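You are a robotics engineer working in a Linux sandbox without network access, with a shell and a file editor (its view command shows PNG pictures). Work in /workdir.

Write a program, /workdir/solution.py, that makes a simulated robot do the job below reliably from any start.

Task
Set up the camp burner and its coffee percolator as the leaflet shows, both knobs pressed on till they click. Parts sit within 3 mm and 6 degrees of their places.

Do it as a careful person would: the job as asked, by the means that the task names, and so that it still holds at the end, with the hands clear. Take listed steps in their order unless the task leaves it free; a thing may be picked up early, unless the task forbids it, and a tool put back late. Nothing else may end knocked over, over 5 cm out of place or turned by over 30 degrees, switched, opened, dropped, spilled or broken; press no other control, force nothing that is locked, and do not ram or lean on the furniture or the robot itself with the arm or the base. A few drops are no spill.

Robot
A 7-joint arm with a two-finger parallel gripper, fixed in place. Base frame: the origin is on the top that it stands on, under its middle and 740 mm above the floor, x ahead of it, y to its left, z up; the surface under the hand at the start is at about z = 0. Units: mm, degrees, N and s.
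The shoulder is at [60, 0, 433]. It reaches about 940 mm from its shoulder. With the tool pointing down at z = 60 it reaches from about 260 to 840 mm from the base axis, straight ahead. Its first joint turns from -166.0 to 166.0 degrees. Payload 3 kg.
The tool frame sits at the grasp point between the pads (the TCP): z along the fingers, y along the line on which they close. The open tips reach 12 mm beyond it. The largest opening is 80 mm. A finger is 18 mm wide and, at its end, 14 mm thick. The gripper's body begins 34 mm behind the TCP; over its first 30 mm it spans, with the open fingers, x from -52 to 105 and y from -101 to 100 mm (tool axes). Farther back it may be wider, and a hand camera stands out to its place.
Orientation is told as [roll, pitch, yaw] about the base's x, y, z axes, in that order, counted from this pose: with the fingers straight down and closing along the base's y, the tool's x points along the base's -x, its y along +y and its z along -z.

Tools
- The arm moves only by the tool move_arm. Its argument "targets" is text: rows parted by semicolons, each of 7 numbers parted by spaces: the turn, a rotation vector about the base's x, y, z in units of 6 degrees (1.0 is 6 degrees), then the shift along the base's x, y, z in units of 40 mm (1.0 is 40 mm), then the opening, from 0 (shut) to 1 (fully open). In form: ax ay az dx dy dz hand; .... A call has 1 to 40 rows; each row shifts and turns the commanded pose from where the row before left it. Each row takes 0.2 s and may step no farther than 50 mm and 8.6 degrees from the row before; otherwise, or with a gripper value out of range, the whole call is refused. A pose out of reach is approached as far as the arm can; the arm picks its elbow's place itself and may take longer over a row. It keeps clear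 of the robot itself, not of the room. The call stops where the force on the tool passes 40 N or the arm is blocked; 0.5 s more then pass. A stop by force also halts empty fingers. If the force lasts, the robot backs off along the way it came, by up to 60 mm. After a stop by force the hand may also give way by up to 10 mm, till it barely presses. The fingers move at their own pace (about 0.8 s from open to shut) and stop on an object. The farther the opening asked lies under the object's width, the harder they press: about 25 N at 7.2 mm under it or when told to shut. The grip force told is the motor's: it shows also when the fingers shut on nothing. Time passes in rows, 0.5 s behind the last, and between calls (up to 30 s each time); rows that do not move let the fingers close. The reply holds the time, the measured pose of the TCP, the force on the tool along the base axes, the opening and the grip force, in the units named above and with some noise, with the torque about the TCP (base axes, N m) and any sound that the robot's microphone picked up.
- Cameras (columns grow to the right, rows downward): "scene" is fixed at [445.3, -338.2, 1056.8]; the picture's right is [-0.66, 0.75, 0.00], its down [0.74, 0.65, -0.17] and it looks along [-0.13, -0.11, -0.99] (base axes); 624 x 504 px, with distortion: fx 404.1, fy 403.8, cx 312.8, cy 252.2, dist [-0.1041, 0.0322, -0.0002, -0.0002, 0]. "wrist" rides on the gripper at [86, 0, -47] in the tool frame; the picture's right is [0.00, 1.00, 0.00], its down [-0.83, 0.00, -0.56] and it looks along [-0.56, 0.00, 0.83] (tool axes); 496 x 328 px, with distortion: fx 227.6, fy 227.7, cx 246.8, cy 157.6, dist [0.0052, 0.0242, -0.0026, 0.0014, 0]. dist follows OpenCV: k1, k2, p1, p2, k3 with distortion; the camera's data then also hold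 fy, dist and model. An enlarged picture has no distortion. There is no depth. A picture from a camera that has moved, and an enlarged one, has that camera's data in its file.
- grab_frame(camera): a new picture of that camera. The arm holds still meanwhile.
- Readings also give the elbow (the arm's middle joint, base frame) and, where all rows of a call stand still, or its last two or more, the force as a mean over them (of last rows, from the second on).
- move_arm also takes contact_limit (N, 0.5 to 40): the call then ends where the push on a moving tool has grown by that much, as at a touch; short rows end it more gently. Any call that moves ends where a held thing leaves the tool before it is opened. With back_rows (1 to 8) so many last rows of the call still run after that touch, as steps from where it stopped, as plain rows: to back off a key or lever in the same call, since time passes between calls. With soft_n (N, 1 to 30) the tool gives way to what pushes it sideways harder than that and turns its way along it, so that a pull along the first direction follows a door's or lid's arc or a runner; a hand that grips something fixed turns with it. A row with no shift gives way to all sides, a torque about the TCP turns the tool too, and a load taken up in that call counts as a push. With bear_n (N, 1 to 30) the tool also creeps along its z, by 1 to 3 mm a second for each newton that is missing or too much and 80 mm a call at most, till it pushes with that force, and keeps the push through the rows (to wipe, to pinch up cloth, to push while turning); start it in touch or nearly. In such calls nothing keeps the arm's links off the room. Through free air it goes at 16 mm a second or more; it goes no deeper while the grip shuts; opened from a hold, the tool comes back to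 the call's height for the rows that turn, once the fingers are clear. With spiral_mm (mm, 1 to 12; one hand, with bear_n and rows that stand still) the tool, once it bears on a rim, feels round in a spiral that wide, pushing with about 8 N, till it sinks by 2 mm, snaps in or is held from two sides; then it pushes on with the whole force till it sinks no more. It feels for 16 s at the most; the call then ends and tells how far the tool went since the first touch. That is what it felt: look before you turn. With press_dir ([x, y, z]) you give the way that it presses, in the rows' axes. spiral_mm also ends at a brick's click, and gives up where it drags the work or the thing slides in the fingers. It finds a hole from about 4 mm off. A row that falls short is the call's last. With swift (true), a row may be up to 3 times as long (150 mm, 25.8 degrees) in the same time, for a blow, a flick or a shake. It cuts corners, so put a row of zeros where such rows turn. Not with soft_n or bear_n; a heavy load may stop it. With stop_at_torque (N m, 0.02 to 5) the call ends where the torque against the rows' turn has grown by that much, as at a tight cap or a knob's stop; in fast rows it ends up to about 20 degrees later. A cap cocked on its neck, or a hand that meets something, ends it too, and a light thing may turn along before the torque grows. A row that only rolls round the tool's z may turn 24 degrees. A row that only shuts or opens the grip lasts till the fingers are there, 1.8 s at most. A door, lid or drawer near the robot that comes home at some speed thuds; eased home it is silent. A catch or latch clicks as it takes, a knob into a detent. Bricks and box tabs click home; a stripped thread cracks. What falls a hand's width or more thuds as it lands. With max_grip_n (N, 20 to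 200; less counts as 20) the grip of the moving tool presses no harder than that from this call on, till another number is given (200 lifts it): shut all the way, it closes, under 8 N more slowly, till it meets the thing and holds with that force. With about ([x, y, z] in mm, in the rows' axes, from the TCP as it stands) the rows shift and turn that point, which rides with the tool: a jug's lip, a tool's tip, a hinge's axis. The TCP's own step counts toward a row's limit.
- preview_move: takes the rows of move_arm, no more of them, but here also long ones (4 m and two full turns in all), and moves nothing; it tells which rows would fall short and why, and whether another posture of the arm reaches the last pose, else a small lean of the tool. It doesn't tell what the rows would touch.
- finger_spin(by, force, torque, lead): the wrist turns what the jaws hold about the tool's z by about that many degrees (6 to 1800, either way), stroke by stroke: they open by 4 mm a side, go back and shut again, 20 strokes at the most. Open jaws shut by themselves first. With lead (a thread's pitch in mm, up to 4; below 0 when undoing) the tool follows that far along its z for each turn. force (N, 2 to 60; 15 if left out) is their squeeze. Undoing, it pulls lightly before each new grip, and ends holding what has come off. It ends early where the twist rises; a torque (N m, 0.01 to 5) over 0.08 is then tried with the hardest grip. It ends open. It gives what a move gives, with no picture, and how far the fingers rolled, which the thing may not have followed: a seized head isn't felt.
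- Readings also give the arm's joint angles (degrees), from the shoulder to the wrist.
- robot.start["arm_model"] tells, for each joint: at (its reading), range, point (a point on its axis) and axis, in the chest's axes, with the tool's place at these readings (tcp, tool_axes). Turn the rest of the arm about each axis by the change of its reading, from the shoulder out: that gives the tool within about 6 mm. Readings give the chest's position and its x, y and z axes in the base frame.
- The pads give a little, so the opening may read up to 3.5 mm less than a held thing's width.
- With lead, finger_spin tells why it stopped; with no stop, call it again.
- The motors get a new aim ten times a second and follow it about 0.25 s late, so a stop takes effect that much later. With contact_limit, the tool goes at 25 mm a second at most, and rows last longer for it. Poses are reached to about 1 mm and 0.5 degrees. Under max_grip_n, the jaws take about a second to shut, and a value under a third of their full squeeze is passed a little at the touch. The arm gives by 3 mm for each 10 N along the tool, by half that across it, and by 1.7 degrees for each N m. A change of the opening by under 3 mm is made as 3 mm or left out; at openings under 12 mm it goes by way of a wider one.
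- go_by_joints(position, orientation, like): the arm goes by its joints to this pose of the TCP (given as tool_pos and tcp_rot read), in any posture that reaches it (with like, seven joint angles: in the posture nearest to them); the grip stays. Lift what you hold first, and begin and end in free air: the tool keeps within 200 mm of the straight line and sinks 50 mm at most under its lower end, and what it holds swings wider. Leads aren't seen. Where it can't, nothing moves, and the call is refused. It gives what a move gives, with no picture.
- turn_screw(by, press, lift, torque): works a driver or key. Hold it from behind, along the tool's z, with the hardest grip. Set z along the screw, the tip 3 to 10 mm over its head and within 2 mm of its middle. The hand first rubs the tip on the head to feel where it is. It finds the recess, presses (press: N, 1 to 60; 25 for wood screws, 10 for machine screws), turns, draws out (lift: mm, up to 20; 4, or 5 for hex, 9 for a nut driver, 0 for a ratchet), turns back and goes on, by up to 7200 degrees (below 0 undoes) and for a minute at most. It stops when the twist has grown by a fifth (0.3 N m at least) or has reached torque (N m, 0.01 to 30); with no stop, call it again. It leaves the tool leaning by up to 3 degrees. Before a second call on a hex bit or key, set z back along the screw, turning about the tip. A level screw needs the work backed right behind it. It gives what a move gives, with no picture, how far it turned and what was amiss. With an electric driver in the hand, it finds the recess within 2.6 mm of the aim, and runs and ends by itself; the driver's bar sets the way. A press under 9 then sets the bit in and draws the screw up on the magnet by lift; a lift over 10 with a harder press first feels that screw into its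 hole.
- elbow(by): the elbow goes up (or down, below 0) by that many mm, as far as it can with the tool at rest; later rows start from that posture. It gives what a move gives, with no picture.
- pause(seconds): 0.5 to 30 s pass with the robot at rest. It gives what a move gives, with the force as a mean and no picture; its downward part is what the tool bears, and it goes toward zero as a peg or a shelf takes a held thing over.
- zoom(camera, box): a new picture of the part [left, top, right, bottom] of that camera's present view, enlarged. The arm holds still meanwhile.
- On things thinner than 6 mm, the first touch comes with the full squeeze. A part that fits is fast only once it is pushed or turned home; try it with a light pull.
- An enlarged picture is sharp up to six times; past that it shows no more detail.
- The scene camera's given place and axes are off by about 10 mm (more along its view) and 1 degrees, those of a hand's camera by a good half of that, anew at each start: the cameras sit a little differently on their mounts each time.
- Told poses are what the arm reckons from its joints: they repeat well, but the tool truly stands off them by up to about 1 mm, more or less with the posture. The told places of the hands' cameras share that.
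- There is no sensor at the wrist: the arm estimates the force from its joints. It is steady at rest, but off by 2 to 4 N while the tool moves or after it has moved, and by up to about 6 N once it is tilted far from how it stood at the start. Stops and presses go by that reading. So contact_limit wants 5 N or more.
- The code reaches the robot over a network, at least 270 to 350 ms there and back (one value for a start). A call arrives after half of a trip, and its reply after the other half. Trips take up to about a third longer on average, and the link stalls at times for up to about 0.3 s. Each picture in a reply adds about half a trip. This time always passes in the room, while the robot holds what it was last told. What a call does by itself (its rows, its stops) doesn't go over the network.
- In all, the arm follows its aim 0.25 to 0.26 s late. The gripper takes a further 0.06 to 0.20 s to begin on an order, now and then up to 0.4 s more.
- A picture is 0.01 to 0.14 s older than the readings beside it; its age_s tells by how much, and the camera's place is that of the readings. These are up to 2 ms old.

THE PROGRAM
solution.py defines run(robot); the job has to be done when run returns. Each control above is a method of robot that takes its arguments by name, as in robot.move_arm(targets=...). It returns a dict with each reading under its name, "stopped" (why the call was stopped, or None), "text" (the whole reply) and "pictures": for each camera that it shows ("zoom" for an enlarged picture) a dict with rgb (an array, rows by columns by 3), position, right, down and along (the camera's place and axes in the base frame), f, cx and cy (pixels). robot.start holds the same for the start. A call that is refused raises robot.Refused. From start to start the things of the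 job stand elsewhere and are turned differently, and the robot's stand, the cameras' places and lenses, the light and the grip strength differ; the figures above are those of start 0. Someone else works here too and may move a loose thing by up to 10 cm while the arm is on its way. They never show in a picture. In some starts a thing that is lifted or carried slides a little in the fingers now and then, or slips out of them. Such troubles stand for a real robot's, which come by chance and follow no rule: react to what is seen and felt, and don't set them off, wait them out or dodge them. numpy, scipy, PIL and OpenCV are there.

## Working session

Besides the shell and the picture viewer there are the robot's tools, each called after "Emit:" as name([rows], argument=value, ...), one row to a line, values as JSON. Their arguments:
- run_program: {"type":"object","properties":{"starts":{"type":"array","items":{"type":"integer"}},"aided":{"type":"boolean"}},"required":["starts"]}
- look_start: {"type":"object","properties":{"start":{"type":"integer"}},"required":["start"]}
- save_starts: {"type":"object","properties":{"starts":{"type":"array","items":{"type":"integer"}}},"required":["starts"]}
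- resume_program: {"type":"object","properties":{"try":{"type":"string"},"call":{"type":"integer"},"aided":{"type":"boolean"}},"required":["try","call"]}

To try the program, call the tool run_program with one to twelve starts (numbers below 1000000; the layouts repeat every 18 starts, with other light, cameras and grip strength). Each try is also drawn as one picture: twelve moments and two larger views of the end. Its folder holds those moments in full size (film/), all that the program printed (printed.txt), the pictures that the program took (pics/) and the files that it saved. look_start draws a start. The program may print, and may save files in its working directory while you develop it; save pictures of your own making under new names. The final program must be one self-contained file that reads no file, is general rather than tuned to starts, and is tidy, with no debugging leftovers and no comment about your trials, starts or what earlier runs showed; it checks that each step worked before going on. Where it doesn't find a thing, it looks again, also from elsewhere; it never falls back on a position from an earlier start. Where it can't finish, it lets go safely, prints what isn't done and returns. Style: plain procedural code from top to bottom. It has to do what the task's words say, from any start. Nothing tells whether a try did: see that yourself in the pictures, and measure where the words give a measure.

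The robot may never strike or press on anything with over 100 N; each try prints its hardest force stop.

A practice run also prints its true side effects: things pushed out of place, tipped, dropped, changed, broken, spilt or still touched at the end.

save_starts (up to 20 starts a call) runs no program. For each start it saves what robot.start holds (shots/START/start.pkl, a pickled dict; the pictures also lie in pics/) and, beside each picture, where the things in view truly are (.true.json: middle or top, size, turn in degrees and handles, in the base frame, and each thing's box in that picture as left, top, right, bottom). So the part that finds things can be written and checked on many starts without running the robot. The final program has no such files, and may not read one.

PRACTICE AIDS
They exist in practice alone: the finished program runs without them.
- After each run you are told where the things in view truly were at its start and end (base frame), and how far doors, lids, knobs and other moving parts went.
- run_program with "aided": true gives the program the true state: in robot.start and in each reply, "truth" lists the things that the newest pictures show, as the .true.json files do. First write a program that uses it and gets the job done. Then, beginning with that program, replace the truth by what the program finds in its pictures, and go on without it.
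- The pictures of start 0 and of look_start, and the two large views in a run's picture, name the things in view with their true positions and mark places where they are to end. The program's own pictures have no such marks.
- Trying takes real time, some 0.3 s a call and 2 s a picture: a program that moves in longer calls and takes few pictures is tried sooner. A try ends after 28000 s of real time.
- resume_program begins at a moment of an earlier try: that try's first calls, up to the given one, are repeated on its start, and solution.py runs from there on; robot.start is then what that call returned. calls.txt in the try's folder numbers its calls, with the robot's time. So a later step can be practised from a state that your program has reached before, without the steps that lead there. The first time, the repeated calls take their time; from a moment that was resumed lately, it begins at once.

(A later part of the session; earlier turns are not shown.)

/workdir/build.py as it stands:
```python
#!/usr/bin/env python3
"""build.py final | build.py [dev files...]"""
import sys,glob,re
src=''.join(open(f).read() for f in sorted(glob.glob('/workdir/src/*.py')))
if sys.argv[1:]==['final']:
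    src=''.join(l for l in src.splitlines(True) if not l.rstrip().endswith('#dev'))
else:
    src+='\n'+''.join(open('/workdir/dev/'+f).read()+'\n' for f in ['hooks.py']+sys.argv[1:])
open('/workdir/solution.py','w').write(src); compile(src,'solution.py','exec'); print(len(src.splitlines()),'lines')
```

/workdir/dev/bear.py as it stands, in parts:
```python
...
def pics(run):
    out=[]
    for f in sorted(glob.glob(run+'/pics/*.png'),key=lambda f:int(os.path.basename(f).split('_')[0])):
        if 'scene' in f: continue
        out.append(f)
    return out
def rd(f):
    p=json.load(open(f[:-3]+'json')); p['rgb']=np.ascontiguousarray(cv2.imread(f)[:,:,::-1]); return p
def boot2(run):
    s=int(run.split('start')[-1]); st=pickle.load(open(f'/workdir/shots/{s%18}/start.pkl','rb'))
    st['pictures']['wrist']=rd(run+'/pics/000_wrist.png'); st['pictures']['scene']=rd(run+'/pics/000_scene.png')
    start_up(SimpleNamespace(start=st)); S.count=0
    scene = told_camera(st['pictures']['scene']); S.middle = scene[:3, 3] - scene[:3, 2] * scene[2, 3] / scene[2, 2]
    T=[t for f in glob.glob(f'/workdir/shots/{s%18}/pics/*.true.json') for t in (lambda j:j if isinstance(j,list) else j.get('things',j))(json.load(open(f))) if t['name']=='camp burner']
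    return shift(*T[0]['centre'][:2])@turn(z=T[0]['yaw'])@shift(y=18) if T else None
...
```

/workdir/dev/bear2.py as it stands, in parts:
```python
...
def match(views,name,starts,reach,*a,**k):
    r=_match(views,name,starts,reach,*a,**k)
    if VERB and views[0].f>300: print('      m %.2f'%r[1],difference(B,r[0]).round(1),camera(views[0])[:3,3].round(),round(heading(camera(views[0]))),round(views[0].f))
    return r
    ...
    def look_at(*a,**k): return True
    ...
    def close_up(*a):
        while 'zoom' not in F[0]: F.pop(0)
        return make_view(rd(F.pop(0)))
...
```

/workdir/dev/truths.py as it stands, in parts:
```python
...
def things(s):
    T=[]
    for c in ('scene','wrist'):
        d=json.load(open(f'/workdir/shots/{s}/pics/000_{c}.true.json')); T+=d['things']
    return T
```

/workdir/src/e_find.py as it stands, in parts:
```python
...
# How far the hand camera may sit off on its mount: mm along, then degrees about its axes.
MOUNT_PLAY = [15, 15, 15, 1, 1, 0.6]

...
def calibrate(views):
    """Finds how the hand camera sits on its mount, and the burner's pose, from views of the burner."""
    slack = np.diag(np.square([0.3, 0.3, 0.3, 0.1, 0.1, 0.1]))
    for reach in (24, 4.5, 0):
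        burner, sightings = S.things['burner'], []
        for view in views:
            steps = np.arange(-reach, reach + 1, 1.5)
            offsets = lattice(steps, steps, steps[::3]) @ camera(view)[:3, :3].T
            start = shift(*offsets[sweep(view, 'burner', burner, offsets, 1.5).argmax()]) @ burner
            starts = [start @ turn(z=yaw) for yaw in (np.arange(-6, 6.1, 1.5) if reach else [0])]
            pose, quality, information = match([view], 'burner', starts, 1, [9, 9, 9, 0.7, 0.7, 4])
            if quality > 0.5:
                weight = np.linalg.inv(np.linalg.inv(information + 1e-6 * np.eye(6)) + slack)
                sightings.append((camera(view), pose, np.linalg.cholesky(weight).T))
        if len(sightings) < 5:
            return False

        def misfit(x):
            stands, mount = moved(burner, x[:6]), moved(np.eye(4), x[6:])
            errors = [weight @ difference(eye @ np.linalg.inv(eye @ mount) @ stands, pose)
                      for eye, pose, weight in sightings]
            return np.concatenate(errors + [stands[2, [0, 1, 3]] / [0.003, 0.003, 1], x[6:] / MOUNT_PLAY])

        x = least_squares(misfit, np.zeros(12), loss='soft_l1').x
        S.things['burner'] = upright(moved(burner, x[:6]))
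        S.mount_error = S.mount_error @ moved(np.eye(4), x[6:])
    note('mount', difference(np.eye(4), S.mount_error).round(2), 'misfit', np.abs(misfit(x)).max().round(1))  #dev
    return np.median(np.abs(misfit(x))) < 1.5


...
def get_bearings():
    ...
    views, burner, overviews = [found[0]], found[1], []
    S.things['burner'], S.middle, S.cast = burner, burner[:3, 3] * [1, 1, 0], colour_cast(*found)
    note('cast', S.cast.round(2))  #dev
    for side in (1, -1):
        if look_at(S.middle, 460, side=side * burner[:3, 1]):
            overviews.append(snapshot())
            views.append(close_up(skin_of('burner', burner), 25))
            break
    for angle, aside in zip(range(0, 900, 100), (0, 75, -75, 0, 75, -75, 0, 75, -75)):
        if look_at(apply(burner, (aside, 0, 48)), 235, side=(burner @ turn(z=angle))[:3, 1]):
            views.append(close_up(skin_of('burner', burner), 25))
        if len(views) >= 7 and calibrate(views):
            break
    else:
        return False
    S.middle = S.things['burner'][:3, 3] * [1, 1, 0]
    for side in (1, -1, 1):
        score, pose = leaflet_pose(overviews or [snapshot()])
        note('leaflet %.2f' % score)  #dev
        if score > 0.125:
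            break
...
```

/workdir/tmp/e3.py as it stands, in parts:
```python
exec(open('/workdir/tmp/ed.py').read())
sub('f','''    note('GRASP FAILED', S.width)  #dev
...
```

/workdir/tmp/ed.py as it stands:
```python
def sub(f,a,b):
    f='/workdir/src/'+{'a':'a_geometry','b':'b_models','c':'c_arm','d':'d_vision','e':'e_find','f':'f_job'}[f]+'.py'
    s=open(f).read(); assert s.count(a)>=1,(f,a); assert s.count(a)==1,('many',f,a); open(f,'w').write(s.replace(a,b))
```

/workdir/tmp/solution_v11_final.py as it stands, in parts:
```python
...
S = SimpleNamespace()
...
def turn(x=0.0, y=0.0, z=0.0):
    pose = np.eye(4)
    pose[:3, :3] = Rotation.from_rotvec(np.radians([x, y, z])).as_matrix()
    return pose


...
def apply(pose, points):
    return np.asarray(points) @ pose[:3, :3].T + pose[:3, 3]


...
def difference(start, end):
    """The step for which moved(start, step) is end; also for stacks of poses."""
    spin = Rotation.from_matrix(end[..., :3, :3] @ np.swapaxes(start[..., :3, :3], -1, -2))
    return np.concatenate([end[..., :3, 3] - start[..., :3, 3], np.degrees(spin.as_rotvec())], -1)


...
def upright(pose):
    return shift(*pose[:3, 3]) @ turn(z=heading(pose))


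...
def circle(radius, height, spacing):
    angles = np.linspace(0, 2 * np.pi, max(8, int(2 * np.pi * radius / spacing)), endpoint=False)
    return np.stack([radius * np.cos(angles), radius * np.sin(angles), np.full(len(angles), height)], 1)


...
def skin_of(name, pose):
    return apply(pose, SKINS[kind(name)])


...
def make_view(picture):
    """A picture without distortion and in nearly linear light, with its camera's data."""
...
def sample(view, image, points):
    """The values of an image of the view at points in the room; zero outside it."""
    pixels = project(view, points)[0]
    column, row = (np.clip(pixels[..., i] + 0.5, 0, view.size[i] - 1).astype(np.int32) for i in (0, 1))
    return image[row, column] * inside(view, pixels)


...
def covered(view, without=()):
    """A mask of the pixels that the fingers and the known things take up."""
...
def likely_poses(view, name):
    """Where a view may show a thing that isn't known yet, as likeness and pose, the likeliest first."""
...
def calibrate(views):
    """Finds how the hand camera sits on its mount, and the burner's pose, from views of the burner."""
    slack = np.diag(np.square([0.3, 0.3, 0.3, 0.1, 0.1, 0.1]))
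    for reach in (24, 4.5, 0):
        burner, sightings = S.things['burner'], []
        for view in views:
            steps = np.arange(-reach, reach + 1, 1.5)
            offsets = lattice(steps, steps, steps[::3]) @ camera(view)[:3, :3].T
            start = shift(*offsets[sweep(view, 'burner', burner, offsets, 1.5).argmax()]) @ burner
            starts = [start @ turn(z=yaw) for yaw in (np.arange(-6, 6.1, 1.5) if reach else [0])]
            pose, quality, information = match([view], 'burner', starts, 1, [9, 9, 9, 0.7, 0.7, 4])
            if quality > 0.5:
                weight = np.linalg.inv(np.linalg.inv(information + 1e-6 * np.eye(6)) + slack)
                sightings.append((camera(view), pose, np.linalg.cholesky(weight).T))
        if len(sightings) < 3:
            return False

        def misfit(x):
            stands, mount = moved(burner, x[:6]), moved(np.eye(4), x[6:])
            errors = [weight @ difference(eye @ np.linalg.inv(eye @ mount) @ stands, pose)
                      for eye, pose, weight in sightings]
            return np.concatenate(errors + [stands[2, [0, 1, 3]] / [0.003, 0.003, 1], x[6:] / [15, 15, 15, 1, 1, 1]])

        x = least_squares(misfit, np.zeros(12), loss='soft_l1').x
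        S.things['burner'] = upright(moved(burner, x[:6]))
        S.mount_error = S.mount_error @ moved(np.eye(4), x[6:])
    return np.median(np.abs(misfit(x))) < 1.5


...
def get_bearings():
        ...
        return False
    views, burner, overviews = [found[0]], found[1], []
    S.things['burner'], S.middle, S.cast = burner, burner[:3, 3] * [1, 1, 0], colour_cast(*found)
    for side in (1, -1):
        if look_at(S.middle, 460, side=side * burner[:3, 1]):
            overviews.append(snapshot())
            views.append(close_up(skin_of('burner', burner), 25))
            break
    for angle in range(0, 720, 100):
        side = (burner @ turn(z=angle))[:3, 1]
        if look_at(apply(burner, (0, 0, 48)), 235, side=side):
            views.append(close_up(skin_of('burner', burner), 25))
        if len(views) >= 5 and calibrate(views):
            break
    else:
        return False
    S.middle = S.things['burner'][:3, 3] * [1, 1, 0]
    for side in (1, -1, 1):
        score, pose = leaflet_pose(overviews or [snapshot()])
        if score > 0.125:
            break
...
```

```bash
cd /workdir && python3 - <<'EOF'
exec(open('/workdir/tmp/ed.py').read())
sub('e','''    for angle, aside in zip(range(0, 900, 100), (0, 75, -75, 0, 75, -75, 0, 75, -75)):
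        if look_at(apply(burner, (aside, 0, 48)), 235, side=(burner @ turn(z=angle))[:3, 1]):
            views.append(close_up(skin_of('burner', burner), 25))
        if len(views) >= 7 and calibrate(views):
''','''    for angle in range(0, 720, 100):
        if look_at(apply(burner, (0, 0, 48)), 235, side=(burner @ turn(z=angle))[:3, 1]):
            views.append(close_up(skin_of('burner', burner), 25))
        if len(views) >= 5 and calibrate(views):
''')
sub('e','''        if len(sightings) < 5:''','''        if len(sightings) < 3:''')
sub('e','[15, 15, 15, 1, 1, 0.6]','[15, 15, 15, 1, 1, 0.35]')
sub('e','''            errors = [weight @ difference(eye @ np.linalg.inv(eye @ mount) @ stands, pose)
                      for eye, pose, weight in sightings]
            return np.concatenate(errors + [stands[2, [0, 1, 3]] / [0.003, 0.003, 1], x[6:] / MOUNT_PLAY])

        x = least_squares(misfit, np.zeros(12), loss='soft_l1').x
''','''            errors = [weight @ difference(eye @ np.linalg.inv(eye @ mount) @ stands, pose)
                      for eye, pose, weight in sightings]
            errors = np.concatenate(errors + [stands[2, [0, 1, 3]] / [0.003, 0.003, 1]])
            return np.append(errors / (1 + errors ** 2 / 4) ** 0.25, x[6:] / MOUNT_PLAY)

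        x = least_squares(misfit, np.zeros(12)).x
''')
EOF
cat > dev/bear3.py <<'EOF'
"""replay on final runs: the three sides' qualities in the first close-up, and the calibration"""
src=open('/workdir/dev/bear.py').read().split("if __name__")[0]; exec(src)
def note(*a): S.last=a
for run in sys.argv[1:]:
    run='/workdir/runs/'+os.path.basename(run); B=boot2(run); F=pics(run)[1:]
    w=make_view(rd(F[0])); _,pose=likely_poses(w,'burner')[0]; whole=sample(w,~covered(w,S.things),apply(pose,circle(98,26,20))).all()
    Z=[f for f in F if 'zoom' in f]; Z=Z[:1]+Z[3:7] if run.endswith('188') else Z[:5]; V=[make_view(rd(f)) for f in Z]
    fits=[match(V[:1],'burner',[pose@turn(z=side+yaw) for yaw in (0,-3,3)],9,[9,9,9,1,1,4],pitch=1.5,depth=24) for side in (0,120,240)]
    p,q,_=max(fits,key=lambda r:r[1]); S.things['burner']=upright(p); ok=calibrate(V)
    print(run[-3:],whole,*('%.2f'%f[1] for f in fits),ok,difference(B,S.things['burner'])[[0,1,2,5]].round(1),difference(np.eye(4),S.mount_error).round(1),S.last[-1],flush=True)
EOF
R=(runs/068_start* runs/069_start* runs/074_start*); python3 dev/bear3.py ${R[@]:0:18} > tmp/o1 2>&1 & python3 dev/bear3.py ${R[@]:18} > tmp/o2 2>&1; wait; cat tmp/o1 tmp/o2
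```

```text
161 True 0.85 0.77 0.83 True [ 0.  -1.7 -0.   0.3] [ 3.3  0.7  0.3 -0.1 -0.  -0.2] 1.5
162 True 0.90 0.82 0.81 True [1.1 1.  0.  0.2] [ 3.8  2.1 -5.1  0.4 -0.4  0.1] 0.9
163 True 0.89 0.82 0.81 True [0.5 1.  0.  0.6] [ 3.5  2.9  1.   0.2  0.3 -0.4] 0.4
164 True 0.88 0.81 0.81 True [-0.1  0.2  0.   0.6] [ 1.1  6.9 -4.8 -0.1  0.3  0.2] 0.6
165 True 0.89 0.80 0.83 True [ 0.6 -0.1  0.1 -0.3] [-1.   0.6 -2.8  0.  -0.1 -0.1] 0.5
166 True 0.88 0.80 0.81 True [-0.1  0.6 -0.1  0.4] [ 2.9  4.4 -6.1 -0.5  0.4  0.3] 0.3
167 True 0.86 0.85 0.78 True [ 0.  -0.9 -0.   0. ] [-0.4 -7.1 14.4 -0.1 -0.4  0.2] 0.3
168 True 0.90 0.85 0.85 True [-0.4 -0.1 -0.  -0.1] [ 0.1  0.7 12.1  0.2  0.5 -0.1] 1.0
169 True 0.89 0.81 0.81 True [ 0.5  0.6 -0.   0.3] [-5.5  3.5 -4.1  0.3 -0.2  0.2] 0.2
170 True 0.89 0.81 0.83 True [-0.6  0.6  0.2 -0.1] [-0.1 -1.5  7.2  0.2  0.3  0. ] 1.4
171 True 0.90 0.82 0.81 True [-1.3 -0.1 -0.   0.1] [-0.5  1.3  2.8  0.2 -0.4 -0.2] 0.5
172 True 0.89 0.80 0.82 True [ 0.3  0.4  0.1 -0.6] [ 0.5  3.5  2.6 -0.1 -0.6  0.1] 0.4
173 True 0.89 0.83 0.82 True [-0.5  0.3 -0.  -0.3] [ 0.6 -3.3  6.7 -0.7  0.3  0.1] 0.6
174 True 0.86 0.78 0.78 True [-0.3 -0.4  0.  -0.1] [ 2.3 -0.3  6.   0.4  0.4 -0.1] 0.6
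175 True 0.91 0.84 0.84 True [-0.5 -0.5 -0.  -0.6] [ 0.5  0.2 -5.2 -0.5  0.1  0.4] 0.8
176 True 0.89 0.84 0.82 True [ 0.6 -0.4  0.  -0.6] [-2.7 -4.1 -9.1 -0.1  0.3 -0.2] 0.2
177 True 0.87 0.79 0.79 True [ 0.1 -0.   0.1 -0.6] [-1.2  4.3  2.1 -0.1 -0.1  0.3] 1.2
178 True 0.86 0.78 0.78 True [-0.3  0.1 -0.  -0.2] [-3.3  1.4  5.3  0.  -0.2 -0.1] 0.6
179 True 0.89 0.80 0.81 True [ 0.5 -0.5 -0.  -0.5] [ 0.   4.8 -2.   0.   0.2  0.4] 0.5
180 True 0.88 0.81 0.82 True [0.5 1.1 0.2 0.3] [-5.7  7.6 -5.5 -0.2 -0.2 -0.1] 0.4
181 True 0.88 0.80 0.80 True [0.2 0.4 0.  0.3] [-1.3 -4.3 -6.4  0.   0.1  0.1] 0.3
182 True 0.90 0.81 0.82 True [-0.1  0.3  0.   0.3] [ 3.3  4.4 -8.7 -0.  -0.5  0.2] 0.2
183 True 0.89 0.80 0.82 True [ 1.  -0.1  0.   0. ] [-6.   5.7 -3.9  0.   0.   0.2] 0.3
184 True 0.91 0.84 0.82 True [ 0.4  0.3 -0.1  0.4] [ 1.  -5.9 13.5 -0.5  0.3  0.5] 0.3
185 True 0.86 0.80 0.79 True [-0.6  0.2  0.1 -0.1] [ 5.  -1.   3.9 -0.4 -0.6 -0.3] 0.4
186 True 0.90 0.82 0.82 True [-0.6 -0.4 -0.  -0.2] [-2.3 -3.3 -2.9  0.2 -0.3 -0.1] 0.3
187 True 0.91 0.83 0.83 True [0.2 0.4 0.1 0.2] [ 3.  -6.6 -4.3  0.3 -0.5  0.1] 0.2
188 True 0.91 0.82 0.83 True [-0.3  0.4  0.   0.2] [ 1.6 -3.  13.9  0.3 -0.1  0.4] 0.6
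189 True 0.88 0.80 0.80 True [-0.7 -0.6  0.2 -0.4] [ 2.5 -4.9 -7.2 -0.3 -0.8  0.1] 0.8
190 False 0.81 0.86 0.78 True [ 0.   0.2 -0.  -0.3] [-4.7  4.5 10.7  0.1 -0.4  0.2] 0.7
191 True 0.89 0.81 0.82 True [-0.3  0.5 -0.1 -0.2] [ 0.2 -0.3  3.   0.2 -0.4 -0.4] 0.4
192 True 0.86 0.78 0.81 True [ 1.7 -0.4  0.   1.3] [ 1.6  0.5  4.9 -0.4 -0.2 -0.8] 2.5
193 True 0.90 0.76 0.82 True [ 0.2 -0.2  0.  -0. ] [ 7.2  4.6 -1.5  0.   0.3 -0.2] 0.6
194 True 0.86 0.78 0.78 True [ 0.  -0.3  0.  -0.5] [ 1.1 -2.2 -8.9  1.  -0.3 -0.6] 0.2
195 True 0.89 0.81 0.81 True [ 0.2 -1.  -0.2  0.2] [ 1.4 -5.4 -6.4  0.5  0.3  0.1] 0.4
196 True 0.90 0.81 0.82 True [-0.5  0.3 -0.1  0.3] [ 4.4  0.7 15.2  0.4  0.1 -0.5] 0.2
```

```bash
cd /workdir; ./build.py final; grep -c "#dev\|note(\|truth\|open(" solution.py; awk 'length>120' solution.py | wc -l; cp solution.py tmp/solution_v12_final.py; cp -r src tmp/src_v12; sed -n '/^def calibrate/,/^def colour_cast/p;/^def find_burner/,/^def get_bearings/p' solution.py
```

```text
2026 lines
0
0
def calibrate(views):
    """Finds how the hand camera sits on its mount, and the burner's pose, from views of the burner."""
    slack = np.diag(np.square([0.3, 0.3, 0.3, 0.1, 0.1, 0.1]))
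    for reach in (24, 4.5, 0):
        burner, sightings = S.things['burner'], []
        for view in views:
            steps = np.arange(-reach, reach + 1, 1.5)
            offsets = lattice(steps, steps, steps[::3]) @ camera(view)[:3, :3].T
            start = shift(*offsets[sweep(view, 'burner', burner, offsets, 1.5).argmax()]) @ burner
            starts = [start @ turn(z=yaw) for yaw in (np.arange(-6, 6.1, 1.5) if reach else [0])]
            pose, quality, information = match([view], 'burner', starts, 1, [9, 9, 9, 0.7, 0.7, 4])
            if quality > 0.5:
                weight = np.linalg.inv(np.linalg.inv(information + 1e-6 * np.eye(6)) + slack)
                sightings.append((camera(view), pose, np.linalg.cholesky(weight).T))
        if len(sightings) < 3:
            return False

        def misfit(x):
            stands, mount = moved(burner, x[:6]), moved(np.eye(4), x[6:])
            errors = [weight @ difference(eye @ np.linalg.inv(eye @ mount) @ stands, pose)
                      for eye, pose, weight in sightings]
            errors = np.concatenate(errors + [stands[2, [0, 1, 3]] / [0.003, 0.003, 1]])
            return np.append(errors / (1 + errors ** 2 / 4) ** 0.25, x[6:] / MOUNT_PLAY)

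        x = least_squares(misfit, np.zeros(12)).x
        S.things['burner'] = upright(moved(burner, x[:6]))
        S.mount_error = S.mount_error @ moved(np.eye(4), x[6:])
    return np.median(np.abs(misfit(x))) < 1.5


def colour_cast(view, burner):
def find_burner(around):
    """Looks for the burner near a place; returns an enlarged view of it and its pose, or None.

    Only the valve tells its three sides apart, so every place where that may be has to be in sight.
    """
    for offset in [np.zeros(3), *circle(130, 0, 200)[::2]]:
        if look_at(around + offset, 460):
            for _, pose in likely_poses(snapshot(), 'burner')[:2]:
                rim = apply(pose, circle(98, 26, 20))
                view = close_up(rim, 12)
                fits = [match([view], 'burner', [pose @ turn(z=side + yaw) for yaw in (0, -3, 3)], 9,
                              [9, 9, 9, 1, 1, 4], pitch=1.5, depth=24) for side in (0, 120, 240)]
                pose, quality, _ = max(fits, key=lambda result: result[1])
                whole = sample(view, ~covered(view, S.things), rim).all()
                if whole and likeness(view, 'burner', pose, quality) > 0.55:
                    return view, upright(pose)
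    return None


def get_bearings():
```

Emit:
run_program(starts=[197,198,199,200,201,202,203,204,205,206,207,208])

```text
start 197: the program ran to its end; ended at 783 s after 362 calls; force stops 0; side effects: none; picture: runs/076_start197/film.png
truly, at the start (base frame, mm): camp burner middle [158.0, -499.0, 24.0], turned -57.0 degrees; burner head middle [-61.0, -377.0, 23.0], turned -45.0 degrees; burner cap middle [-29.0, -308.0, 16.0], turned 177.0 degrees; pot support middle [-14.0, -439.0, 35.0], turned -45.0 degrees; pot support middle [22.0, -403.0, 35.0], turned -45.0 degrees; pot support middle [57.0, -368.0, 35.0], turned -45.0 degrees; coffee pot middle [359.0, -570.0, 68.0], turned -15.0 degrees; pump stem middle [128.0, -334.0, 68.0], turned 134.0 degrees; coffee basket middle [410.0, -713.0, 27.0], turned -45.0 degrees; spreader plate middle [329.0, -788.0, 14.0], turned 72.0 degrees; pot lid middle [200.0, -681.0, 19.0], turned -52.0 degrees; gas knob middle [-72.0, -446.0, 12.0], turned 79.0 degrees; lid knob middle [90.0, -227.0, 21.0], turned -140.0 degrees; percolator leaflet middle [491.0, -330.0, 133.0], turned -47.0 degrees; coffee pot board middle [341.0, -652.0, 4.0], turned -45.0 degrees; burner board middle [16.0, -327.0, 12.0], turned -45.0 degrees
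truly, at the end (base frame, mm): camp burner middle [158.0, -499.0, 24.0], turned -57.0 degrees; pot support middle [175.0, -533.0, 61.0], turned -87.0 degrees; pot support middle [135.0, -470.0, 61.0], turned 152.0 degrees; pot support middle [210.0, -466.0, 61.0], turned 32.0 degrees; coffee pot middle [179.0, -499.0, 138.0], turned -57.0 degrees; pot lid middle [172.0, -490.0, 203.0], turned -94.0 degrees; gas knob middle [98.0, -538.0, 34.0], turned -116.0 degrees; lid knob middle [172.0, -490.0, 215.0], turned -122.0 degrees; burner board middle [17.0, -327.0, 12.0], turned -45.0 degrees; percolator leaflet middle [491.0, -330.0, 133.0], turned -47.0 degrees; coffee pot board middle [341.0, -652.0, 4.0], turned -45.0 degrees

start 198: the program ran to its end; ended at 919 s after 411 calls; force stops 1, the hardest at 40 N; side effects: none; picture: runs/076_start198/film.png
truly, at the start (base frame, mm): camp burner middle [177.0, -487.0, 24.0], turned 84.0 degrees; burner head middle [93.0, -807.0, 21.0], turned 120.0 degrees; burner cap middle [216.0, -722.0, 16.0], turned 163.0 degrees; pot support middle [268.0, -651.0, 35.0], turned 90.0 degrees; pot support middle [218.0, -651.0, 35.0], turned 90.0 degrees; pot support middle [168.0, -651.0, 35.0], turned 90.0 degrees; coffee pot middle [100.0, -293.0, 68.0], turned 120.0 degrees; pump stem middle [35.0, -670.0, 68.0], turned 177.0 degrees; coffee basket middle [165.0, -156.0, 27.0], turned 90.0 degrees; spreader plate middle [298.0, -130.0, 14.0], turned 91.0 degrees; pot lid middle [245.0, -308.0, 19.0], turned 90.0 degrees; gas knob middle [115.0, -623.0, 16.0], turned -137.0 degrees; lid knob middle [23.0, -785.0, 18.0], turned -96.0 degrees; percolator leaflet middle [-132.0, -503.0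, 133.0], turned 88.0 degrees; burner board middle [168.0, -709.0, 12.0], turned 90.0 degrees
truly, at the end (base frame, mm): camp burner middle [177.0, -487.0, 24.0], turned 84.0 degrees; pot support middle [184.0, -449.0, 61.0], turned 54.0 degrees; pot support middle [176.0, -525.0, 61.0], turned -66.0 degrees; pot support middle [116.0, -479.0, 61.0], turned 174.0 degrees; coffee pot middle [161.0, -473.0, 138.0], turned 82.0 degrees; pot lid middle [159.0, -484.0, 203.0], turned 33.0 degrees; gas knob middle [249.0, -494.0, 34.0], turned 22.0 degrees; lid knob middle [159.0, -484.0, 215.0], turned -178.0 degrees; percolator leaflet middle [-132.0, -503.0, 133.0], turned 88.0 degrees; burner board middle [168.0, -709.0, 12.0], turned 90.0 degrees; coffee pot board middle [170.0, -248.0, 4.0], turned 90.0 degrees

start 199: the program ran to its end; ended at 1093 s after 444 calls; force stops 0; side effects: none; picture: runs/076_start199/film.png
truly, at the start (base frame, mm): camp burner middle [506.0, 157.0, 24.0], turned 41.0 degrees; burner head middle [484.0, -18.0, 13.0], turned -148.0 degrees; burner cap middle [177.0, 63.0, 16.0], turned 60.0 degrees; pot support middle [437.0, 3.0, 35.0], turned 45.0 degrees; pot support middle [401.0, 39.0, 35.0], turned 45.0 degrees; pot support middle [366.0, 74.0, 35.0], turned 45.0 degrees; coffee pot middle [461.0, 356.0, 66.0], turned 46.0 degrees; pump stem middle [320.0, 163.0, 68.0], turned 155.0 degrees; coffee basket middle [715.0, 416.0, 27.0], turned 38.0 degrees; spreader plate middle [798.0, 362.0, 14.0], turned 114.0 degrees; pot lid middle [664.0, 234.0, 19.0], turned 111.0 degrees; gas knob middle [231.0, 27.0, 16.0], turned -174.0 degrees; burner board middle [325.0, 33.0, 12.0], turned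 45.0 degrees; yellow cloth middle [203.0, -185.0, 19.0], its own corners [[200.0, -194.0, 1.0], [259.0, -119.0, 6.0], [245.0, -112.0, 23.0], [203.0, -290.0, 1.0]], 29% lying open
truly, at the end (base frame, mm): camp burner middle [506.0, 157.0, 24.0], turned 41.0 degrees; pot support middle [536.0, 179.0, 61.0], turned 11.0 degrees; pot support middle [481.0, 130.0, 61.0], turned -109.0 degrees; pot support middle [466.0, 204.0, 61.0], turned 131.0 degrees; coffee pot middle [503.0, 178.0, 138.0], turned 41.0 degrees; pot lid middle [495.0, 171.0, 203.0], turned 106.0 degrees; gas knob middle [554.0, 103.0, 34.0], turned 168.0 degrees; lid knob middle [495.0, 171.0, 215.0], turned 47.0 degrees; burner board middle [325.0, 33.0, 12.0], turned 45.0 degrees; percolator leaflet middle [236.0, 416.0, 133.0], turned 35.0 degrees; coffee pot board middle [646.0, 356.0, 4.0], turned 38.0 degrees

start 200: the program ran to its end; ended at 938 s after 431 calls; force stops 0; side effects: none; picture: runs/076_start200/film.png
truly, at the start (base frame, mm): camp burner middle [459.0, -204.0, 24.0], turned 4.0 degrees; burner head middle [200.0, -123.0, 21.0], turned 91.0 degrees; burner cap middle [209.0, -366.0, 13.0], turned -39.0 degrees; pot support middle [280.0, -321.0, 35.0], turned 0.0 degrees; pot support middle [280.0, -271.0, 35.0], turned 0.0 degrees; pot support middle [280.0, -221.0, 35.0], turned 0.0 degrees; coffee pot middle [650.0, -164.0, 68.0], turned 33.0 degrees; pump stem middle [287.0, -136.0, 68.0], turned 0.0 degrees; coffee basket middle [790.0, -223.0, 27.0], turned 3.0 degrees; spreader plate middle [800.0, -310.0, 14.0], turned -175.0 degrees; pot lid middle [620.0, -345.0, 19.0], turned -40.0 degrees; gas knob middle [146.0, -147.0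, 16.0], turned -107.0 degrees; lid knob middle [277.0, -73.0, 18.0], turned 22.0 degrees; percolator leaflet middle [397.0, 97.0, 133.0], turned 0.0 degrees
truly, at the end (base frame, mm): camp burner middle [459.0, -204.0, 24.0], turned 4.0 degrees; pot support middle [497.0, -204.0, 61.0], turned -26.0 degrees; pot support middle [422.0, -210.0, 61.0], turned -146.0 degrees; pot support middle [455.0, -143.0, 61.0], turned 95.0 degrees; coffee pot middle [469.0, -185.0, 138.0], turned 5.0 degrees; pot lid middle [458.0, -186.0, 203.0], turned -141.0 degrees; gas knob middle [465.0, -275.0, 34.0], turned -139.0 degrees; lid knob middle [458.0, -186.0, 215.0], turned 59.0 degrees; percolator leaflet middle [397.0, 97.0, 133.0], turned 0.0 degrees; burner board middle [222.0, -222.0, 12.0], turned 0.0 degrees; coffee pot board middle [699.0, -232.0, 4.0], turned 3.0 degrees

start 201: the program ran to its end; ended at 791 s after 365 calls; force stops 0; side effects: none; picture: runs/076_start201/film.png
truly, at the start (base frame, mm): camp burner middle [142.0, -489.0, 24.0], turned 95.0 degrees; burner head middle [269.0, -722.0, 23.0], turned 90.0 degrees; burner cap middle [139.0, -809.0, 16.0], turned 72.0 degrees; pot support middle [278.0, -645.0, 35.0], turned 90.0 degrees; pot support middle [228.0, -645.0, 35.0], turned 90.0 degrees; pot support middle [178.0, -645.0, 35.0], turned 90.0 degrees; coffee pot middle [116.0, -297.0, 68.0], turned 118.0 degrees; pump stem middle [93.0, -638.0, 68.0], turned 90.0 degrees; coffee basket middle [187.0, -163.0, 27.0], turned 88.0 degrees; spreader plate middle [283.0, -199.0, 14.0], turned 88.0 degrees; pot lid middle [292.0, -329.0, 19.0], turned 124.0 degrees; gas knob middle [228.0, -806.0, 16.0],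 turned 59.0 degrees; lid knob middle [73.0, -701.0, 21.0], turned 134.0 degrees; coffee pot board middle [188.0, -255.0, 4.0], turned 88.0 degrees
truly, at the end (base frame, mm): camp burner middle [142.0, -489.0, 24.0], turned 95.0 degrees; pot support middle [143.0, -451.0, 61.0], turned 65.0 degrees; pot support middle [149.0, -527.0, 61.0], turned -55.0 degrees; pot support middle [81.0, -495.0, 61.0], turned -174.0 degrees; coffee pot middle [124.0, -480.0, 138.0], turned 95.0 degrees; pot lid middle [124.0, -492.0, 203.0], turned 84.0 degrees; gas knob middle [214.0, -483.0, 34.0], turned -27.0 degrees; lid knob middle [124.0, -492.0, 215.0], turned -12.0 degrees; percolator leaflet middle [-139.0, -576.0, 133.0], turned 80.0 degrees; burner board middle [178.0, -703.0, 12.0], turned 90.0 degrees; coffee pot board middle [188.0, -255.0, 4.0], turned 88.0 degrees

start 202: the program ran to its end; ended at 807 s after 387 calls; force stops 0; side effects: none; picture: runs/076_start202/film.png
truly, at the start (base frame, mm): camp burner middle [455.0, -215.0, 24.0], turned 131.0 degrees; burner head middle [681.0, -468.0, 21.0], turned 89.0 degrees; burner cap middle [725.0, -388.0, 16.0], turned 148.0 degrees; pot support middle [671.0, -277.0, 35.0], turned 130.0 degrees; pot support middle [633.0, -309.0, 35.0], turned 130.0 degrees; pot support middle [595.0, -341.0, 35.0], turned 130.0 degrees; coffee pot middle [278.0, -137.0, 68.0], turned 165.0 degrees; pump stem middle [462.0, -426.0, 64.0], turned 49.0 degrees; coffee basket middle [227.0, 6.0, 27.0], turned 135.0 degrees; spreader plate middle [260.0, 138.0, 10.0], turned -155.0 degrees; pot lid middle [391.0, -45.0, 19.0], turned 135.0 degrees; gas knob middle [737.0, -307.0, 16.0],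 turned 30.0 degrees; lid knob middle [582.0, -515.0, 21.0], turned -9.0 degrees; percolator leaflet middle [184.0, -394.0, 133.0], turned 122.0 degrees; coffee pot board middle [296.0, -55.0, 4.0], turned 135.0 degrees; burner board middle [632.0, -385.0, 12.0], turned 130.0 degrees
truly, at the end (base frame, mm): camp burner middle [455.0, -215.0, 24.0], turned 131.0 degrees; pot support middle [433.0, -183.0, 61.0], turned 101.0 degrees; pot support middle [483.0, -241.0, 61.0], turned -18.0 degrees; pot support middle [409.0, -256.0, 61.0], turned -139.0 degrees; coffee pot middle [435.0, -219.0, 138.0], turned 132.0 degrees; pot lid middle [443.0, -228.0, 203.0], turned -63.0 degrees; gas knob middle [509.0, -167.0, 34.0], turned 42.0 degrees; lid knob middle [443.0, -228.0, 215.0], turned 168.0 degrees; burner board middle [632.0, -385.0, 12.0], turned 130.0 degrees; percolator leaflet middle [184.0, -394.0, 133.0], turned 122.0 degrees; coffee pot board middle [296.0, -55.0, 4.0], turned 135.0 degrees

start 203: the program ran to its end; ended at 1214 s after 480 calls; force stops 0; side effects: none; picture: runs/076_start203/film.png
truly, at the start (base frame, mm): camp burner middle [214.0, -485.0, 24.0], turned 84.0 degrees; burner head middle [353.0, -752.0, 21.0], turned 133.0 degrees; burner cap middle [76.0, -818.0, 13.0], turned 15.0 degrees; pot support middle [320.0, -650.0, 35.0], turned 90.0 degrees; pot support middle [270.0, -650.0, 35.0], turned 90.0 degrees; pot support middle [220.0, -650.0, 35.0], turned 90.0 degrees; coffee pot middle [136.0, -338.0, 68.0], turned -179.0 degrees; pump stem middle [200.0, -737.0, 68.0], turned 58.0 degrees; coffee basket middle [281.0, -84.0, 23.0], turned -65.0 degrees; spreader plate middle [370.0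, -195.0, 11.0], turned 7.0 degrees; pot lid middle [338.0, -316.0, 19.0], turned 173.0 degrees; gas knob middle [282.0, -600.0, 16.0], turned 98.0 degrees; lid knob middle [164.0, -661.0, 21.0], turned 32.0 degrees; coffee pot board middle [220.0, -248.0, 4.0], turned 90.0 degrees
truly, at the end (base frame, mm): camp burner middle [214.0, -485.0, 24.0], turned 84.0 degrees; pot support middle [221.0, -449.0, 61.0], turned 54.0 degrees; pot support middle [213.0, -523.0, 61.0], turned -66.0 degrees; pot support middle [153.0, -479.0, 61.0], turned 174.0 degrees; coffee pot middle [197.0, -473.0, 138.0], turned 84.0 degrees; pot lid middle [196.0, -484.0, 203.0], turned -152.0 degrees; gas knob middle [285.0, -493.0, 34.0], turned 2.0 degrees; lid knob middle [196.0, -484.0, 215.0], turned 81.0 degrees; percolator leaflet middle [-96.0, -596.0, 133.0], turned 99.0 degrees; burner board middle [220.0, -707.0, 12.0], turned 90.0 degrees; coffee pot board middle [220.0, -248.0, 4.0], turned 90.0 degrees
The burner head slipped out of the fingers; looking for it again.

start 204: the program ran to its end; ended at 909 s after 409 calls; force stops 0; side effects: none; picture: runs/076_start204/film.png
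truly, at the start (base frame, mm): camp burner middle [454.0, -203.0, 24.0], turned 0.0 degrees; burner head middle [223.0, -310.0, 23.0], turned 0.0 degrees; burner cap middle [156.0, -205.0, 16.0], turned -4.0 degrees; pot support middle [300.0, -320.0, 35.0], turned 0.0 degrees; pot support middle [300.0, -270.0, 35.0], turned 0.0 degrees; pot support middle [300.0, -220.0, 35.0], turned 0.0 degrees; coffee pot middle [666.0, -134.0, 68.0], turned 28.0 degrees; pump stem middle [220.0, -59.0, 64.0], turned -84.0 degrees; coffee basket middle [801.0, -204.0, 27.0], turned -2.0 degrees; spreader plate middle [824.0, -335.0, 14.0], turned -78.0 degrees; pot lid middle [602.0, -303.0, 19.0], turned -88.0 degrees; gas knob middle [369.0, -352.0, 12.0], turned 105.0 degrees; lid knob middle [342.0, -169.0, 21.0], turned -106.0 degrees; burner board middle [243.0, -220.0, 12.0], turned 0.0 degrees; coffee pot board middle [709.0, -206.0, 4.0], turned -2.0 degrees; percolator leaflet middle [381.0, 90.0, 133.0], turned 5.0 degrees
truly, at the end (base frame, mm): camp burner middle [454.0, -203.0, 24.0], turned 0.0 degrees; pot support middle [491.0, -207.0, 61.0], turned -30.0 degrees; pot support middle [416.0, -207.0, 61.0], turned -150.0 degrees; pot support middle [454.0, -142.0, 61.0], turned 90.0 degrees; coffee pot middle [464.0, -185.0, 138.0], turned 0.0 degrees; pot lid middle [453.0, -185.0, 203.0], turned -110.0 degrees; gas knob middle [453.0, -275.0, 34.0], turned -165.0 degrees; lid knob middle [453.0, -185.0, 215.0], turned -144.0 degrees; percolator leaflet middle [381.0, 90.0, 133.0], turned 5.0 degrees; burner board middle [243.0, -220.0, 12.0], turned 0.0 degrees; coffee pot board middle [709.0, -206.0, 4.0], turned -2.0 degrees
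The lid slipped out of the fingers; looking for it again.

start 205: the program ran to its end; ended at 769 s after 361 calls; force stops 0; side effects: none; picture: runs/076_start205/film.png
truly, at the start (base frame, mm): camp burner middle [483.0, -183.0, 24.0], turned 133.0 degrees; burner head middle [701.0, -440.0, 21.0], turned 61.0 degrees; burner cap middle [671.0, -169.0, 13.0], turned 121.0 degrees; pot support middle [688.0, -243.0, 35.0], turned 135.0 degrees; pot support middle [652.0, -278.0, 35.0], turned 135.0 degrees; pot support middle [617.0, -313.0, 35.0], turned 135.0 degrees; coffee pot middle [313.0, -102.0, 68.0], turned 165.0 degrees; pump stem middle [550.0, -314.0, 68.0], turned 136.0 degrees; coffee basket middle [262.0, 42.0, 27.0], turned 135.0 degrees; pot lid middle [426.0, -9.0, 19.0], turned 135.0 degrees; gas knob middle [618.0, -437.0, 16.0], turned -37.0 degrees; lid knob middle [834.0, -325.0, 18.0], turned -112.0 degrees; coffee pot board middle [331.0, -20.0, 4.0], turned 135.0 degrees
truly, at the end (base frame, mm): camp burner middle [483.0, -183.0, 24.0], turned 133.0 degrees; pot support middle [460.0, -153.0, 61.0], turned 104.0 degrees; pot support middle [512.0, -208.0, 61.0], turned -17.0 degrees; pot support middle [438.0, -226.0, 61.0], turned -137.0 degrees; coffee pot middle [463.0, -188.0, 138.0], turned 133.0 degrees; pot lid middle [471.0, -197.0, 203.0], turned -166.0 degrees; gas knob middle [535.0, -134.0, 34.0], turned 37.0 degrees; lid knob middle [471.0, -197.0, 215.0], turned 45.0 degrees; percolator leaflet middle [293.0, -439.0, 133.0], turned 153.0 degrees; burner board middle [657.0, -354.0, 12.0], turned 135.0 degrees; coffee pot board middle [331.0, -20.0, 4.0], turned 135.0 degrees

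start 206: the program ran to its end; ended at 768 s after 371 calls; force stops 0; side effects: none; picture: runs/076_start206/film.png
truly, at the start (base frame, mm): camp burner middle [145.0, -485.0, 24.0], turned 90.0 degrees; burner head middle [290.0, -583.0, 13.0], turned -171.0 degrees; burner cap middle [24.0, -798.0, 13.0], turned -47.0 degrees; pot support middle [275.0, -651.0, 35.0], turned 87.0 degrees; pot support middle [225.0, -649.0, 35.0], turned 87.0 degrees; pot support middle [175.0, -646.0, 35.0], turned 87.0 degrees; coffee pot middle [86.0, -325.0, 68.0], turned 156.0 degrees; pump stem middle [162.0, -707.0, 68.0], turned -160.0 degrees; coffee basket middle [177.0, -156.0, 27.0], turned 89.0 degrees; spreader plate middle [299.0, -139.0, 14.0], turned -3.0 degrees; pot lid middle [287.0, -315.0, 19.0], turned 117.0 degrees; gas knob middle [100.0, -806.0, 16.0], turned 17.0 degrees; lid knob middle [188.0, -807.0, 21.0], turned 25.0 degrees; coffee pot board middle [181.0, -248.0, 4.0], turned 89.0 degrees; burner board middle [172.0, -704.0, 12.0], turned 87.0 degrees; percolator leaflet middle [-149.0, -585.0, 133.0], turned 89.0 degrees
truly, at the end (base frame, mm): camp burner middle [145.0, -485.0, 24.0], turned 90.0 degrees; pot support middle [149.0, -448.0, 61.0], turned 60.0 degrees; pot support middle [148.0, -523.0, 61.0], turned -60.0 degrees; pot support middle [84.0, -485.0, 61.0], turned 180.0 degrees; coffee pot middle [126.0, -474.0, 138.0], turned 89.0 degrees; pot lid middle [126.0, -484.0, 203.0], turned 106.0 degrees; gas knob middle [217.0, -485.0, 34.0], turned -58.0 degrees; lid knob middle [126.0, -484.0, 215.0], turned -79.0 degrees; percolator leaflet middle [-149.0, -585.0, 133.0], turned 89.0 degrees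; burner board middle [172.0, -703.0, 12.0], turned 87.0 degrees; coffee pot board middle [181.0, -248.0, 4.0], turned 89.0 degrees

start 207: the program ran to its end; ended at 852 s after 395 calls; force stops 0; side effects: none; picture: runs/076_start207/film.png
truly, at the start (base frame, mm): camp burner middle [199.0, -480.0, 24.0], turned 88.0 degrees; burner head middle [123.0, -719.0, 21.0], turned 3.0 degrees; burner cap middle [75.0, -800.0, 13.0], turned -27.0 degrees; pot support middle [320.0, -650.0, 35.0], turned 90.0 degrees; pot support middle [270.0, -650.0, 35.0], turned 90.0 degrees; pot support middle [220.0, -650.0, 35.0], turned 90.0 degrees; coffee pot middle [150.0, -293.0, 68.0], turned 120.0 degrees; pump stem middle [94.0, -633.0, 68.0], turned -150.0 degrees; coffee basket middle [215.0, -156.0, 27.0], turned 90.0 degrees; spreader plate middle [311.0, -143.0, 14.0], turned -101.0 degrees; pot lid middle [341.0, -315.0, 19.0], turned 141.0 degrees; gas knob middle [266.0, -799.0, 16.0], turned 69.0 degrees; lid knob middle [221.0, -595.0, 21.0], turned -24.0 degrees; percolator leaflet middle [-119.0, -488.0, 133.0], turned 87.0 degrees; burner board middle [220.0, -707.0, 12.0], turned 90.0 degrees; coffee pot board middle [220.0, -248.0, 4.0], turned 90.0 degrees
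truly, at the end (base frame, mm): camp burner middle [199.0, -480.0, 24.0], turned 88.0 degrees; pot support middle [204.0, -443.0, 61.0], turned 58.0 degrees; pot support middle [201.0, -518.0, 61.0], turned -62.0 degrees; pot support middle [138.0, -478.0, 61.0], turned 178.0 degrees; coffee pot middle [182.0, -469.0, 138.0], turned 88.0 degrees; pot lid middle [181.0, -481.0, 203.0], turned 48.0 degrees; gas knob middle [271.0, -482.0, 34.0], turned -38.0 degrees; lid knob middle [181.0, -481.0, 215.0], turned -117.0 degrees; percolator leaflet middle [-119.0, -488.0, 133.0], turned 87.0 degrees; burner board middle [219.0, -707.0, 12.0], turned 90.0 degrees; coffee pot board middle [220.0, -248.0, 4.0], turned 90.0 degrees

start 208: the program ran to its end; ended at 961 s after 415 calls; force stops 1, the hardest at 42 N; side effects: none; picture: runs/076_start208/film.png
truly, at the start (base frame, mm): camp burner middle [189.0, -497.0, 24.0], turned 91.0 degrees; burner head middle [341.0, -737.0, 22.0], turned 147.0 degrees; burner cap middle [197.0, -732.0, 16.0], turned -72.0 degrees; pot support middle [320.0, -662.0, 35.0], turned 87.0 degrees; pot support middle [270.0, -659.0, 35.0], turned 87.0 degrees; pot support middle [220.0, -657.0, 35.0], turned 87.0 degrees; coffee pot middle [128.0, -293.0, 68.0], turned 112.0 degrees; pump stem middle [136.0, -645.0, 68.0], turned 87.0 degrees; coffee basket middle [212.0, -166.0, 27.0], turned 82.0 degrees; spreader plate middle [340.0, -165.0, 14.0], turned -7.0 degrees; pot lid middle [300.0, -334.0, 19.0], turned -152.0 degrees; gas knob middle [180.0, -808.0, 16.0], turned -146.0 degrees; lid knob middle [117.0, -761.0, 21.0], turned -141.0 degrees; percolator leaflet middle [-124.0, -480.0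, 133.0], turned 103.0 degrees
truly, at the end (base frame, mm): camp burner middle [189.0, -497.0, 24.0], turned 90.0 degrees; pot support middle [193.0, -460.0, 61.0], turned 60.0 degrees; pot support middle [193.0, -535.0, 61.0], turned -59.0 degrees; pot support middle [128.0, -498.0, 61.0], turned -179.0 degrees; coffee pot middle [170.0, -487.0, 138.0], turned 91.0 degrees; pot lid middle [170.0, -499.0, 203.0], turned -155.0 degrees; gas knob middle [261.0, -497.0, 34.0], turned 139.0 degrees; lid knob middle [170.0, -499.0, 215.0], turned 114.0 degrees; burner board middle [217.0, -714.0, 12.0], turned 87.0 degrees; percolator leaflet middle [-124.0, -480.0, 133.0], turned 103.0 degrees; coffee pot board middle [204.0, -258.0, 4.0], turned 82.0 degrees
The lid slipped out of the fingers; looking for it again.
```

```bash
cd /workdir; cat > tmp/chk.py <<'EOF'
import numpy as np,sys
for l in sys.stdin:
    s,bx,by,ba,px,py,pa,lx,ly,gx,gy=map(float,l.split())
    u=lambda a:np.array([np.cos(np.radians(a)),np.sin(np.radians(a))])
    ax=np.array([bx,by])+18*u(ba+90)
    print(int(s),'pot %.1f mm %.0f deg, lid %.1f, gas knob %.1f'%(np.linalg.norm([px,py]-ax-10.6*u(ba)),(pa-ba+180)%360-180,np.linalg.norm([lx,ly]-ax),np.linalg.norm([gx,gy]-ax-90*u(ba-90))))
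EOF
python3 tmp/chk.py <<'EOF'
197 158 -499 -57 179 -499 -57 172 -490 98 -538
198 177 -487 84 161 -473 82 159 -484 249 -494
199 506 157 41 503 178 41 495 171 554 103
200 459 -204 4 469 -185 5 458 -186 465 -275
201 142 -489 95 124 -480 95 124 -492 214 -483
202 455 -215 131 435 -219 132 443 -228 509 -167
203 214 -485 84 197 -473 84 196 -484 285 -493
204 454 -203 0 464 -185 0 453 -185 453 -275
205 483 -183 133 463 -188 133 471 -197 535 -134
206 145 -485 90 126 -474 89 126 -484 217 -485
207 199 -480 88 182 -469 88 181 -481 271 -482
208 189 -497 90 170 -487 91 170 -499 261 -497
EOF
cat > tmp/ends.py <<'EOF'
import cv2,glob,sys,numpy as np
ims=[cv2.putText(cv2.resize(cv2.imread(f)[600:,72:567],(320,258),interpolation=cv2.INTER_AREA),f.split('start')[1][:3],(3,16),0,.6,(0,0,255),2) for f in sorted(glob.glob('/workdir/runs/%s_*/film.png'%sys.argv[1]))]
ims+=[ims[0]*0]*(-len(ims)%4); cv2.imwrite('/workdir/tmp/m.png',np.vstack([np.hstack(ims[i:i+4]) for i in range(0,len(ims),4)]))
EOF
python3 tmp/ends.py 076
```

```text
197 pot 0.9 mm 0 deg, lid 1.4, gas knob 0.4
198 pot 1.8 mm -2 deg, lid 1.1, gas knob 0.7
199 pot 0.9 mm 0 deg, lid 0.9, gas knob 0.8
200 pot 0.7 mm 1 deg, lid 0.3, gas knob 1.3
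201 pot 0.9 mm 0 deg, lid 1.4, gas knob 0.4
202 pot 0.6 mm 1 deg, lid 2.0, gas knob 0.8
203 pot 0.5 mm 0 deg, lid 0.9, gas knob 0.8
204 pot 0.6 mm 0 deg, lid 1.0, gas knob 1.0
205 pot 0.6 mm 0 deg, lid 2.1, gas knob 0.7
206 pot 1.1 mm -1 deg, lid 1.4, gas knob 0.0
207 pot 0.7 mm 0 deg, lid 1.6, gas knob 0.5
208 pot 1.2 mm 1 deg, lid 2.2, gas knob 0.0
```

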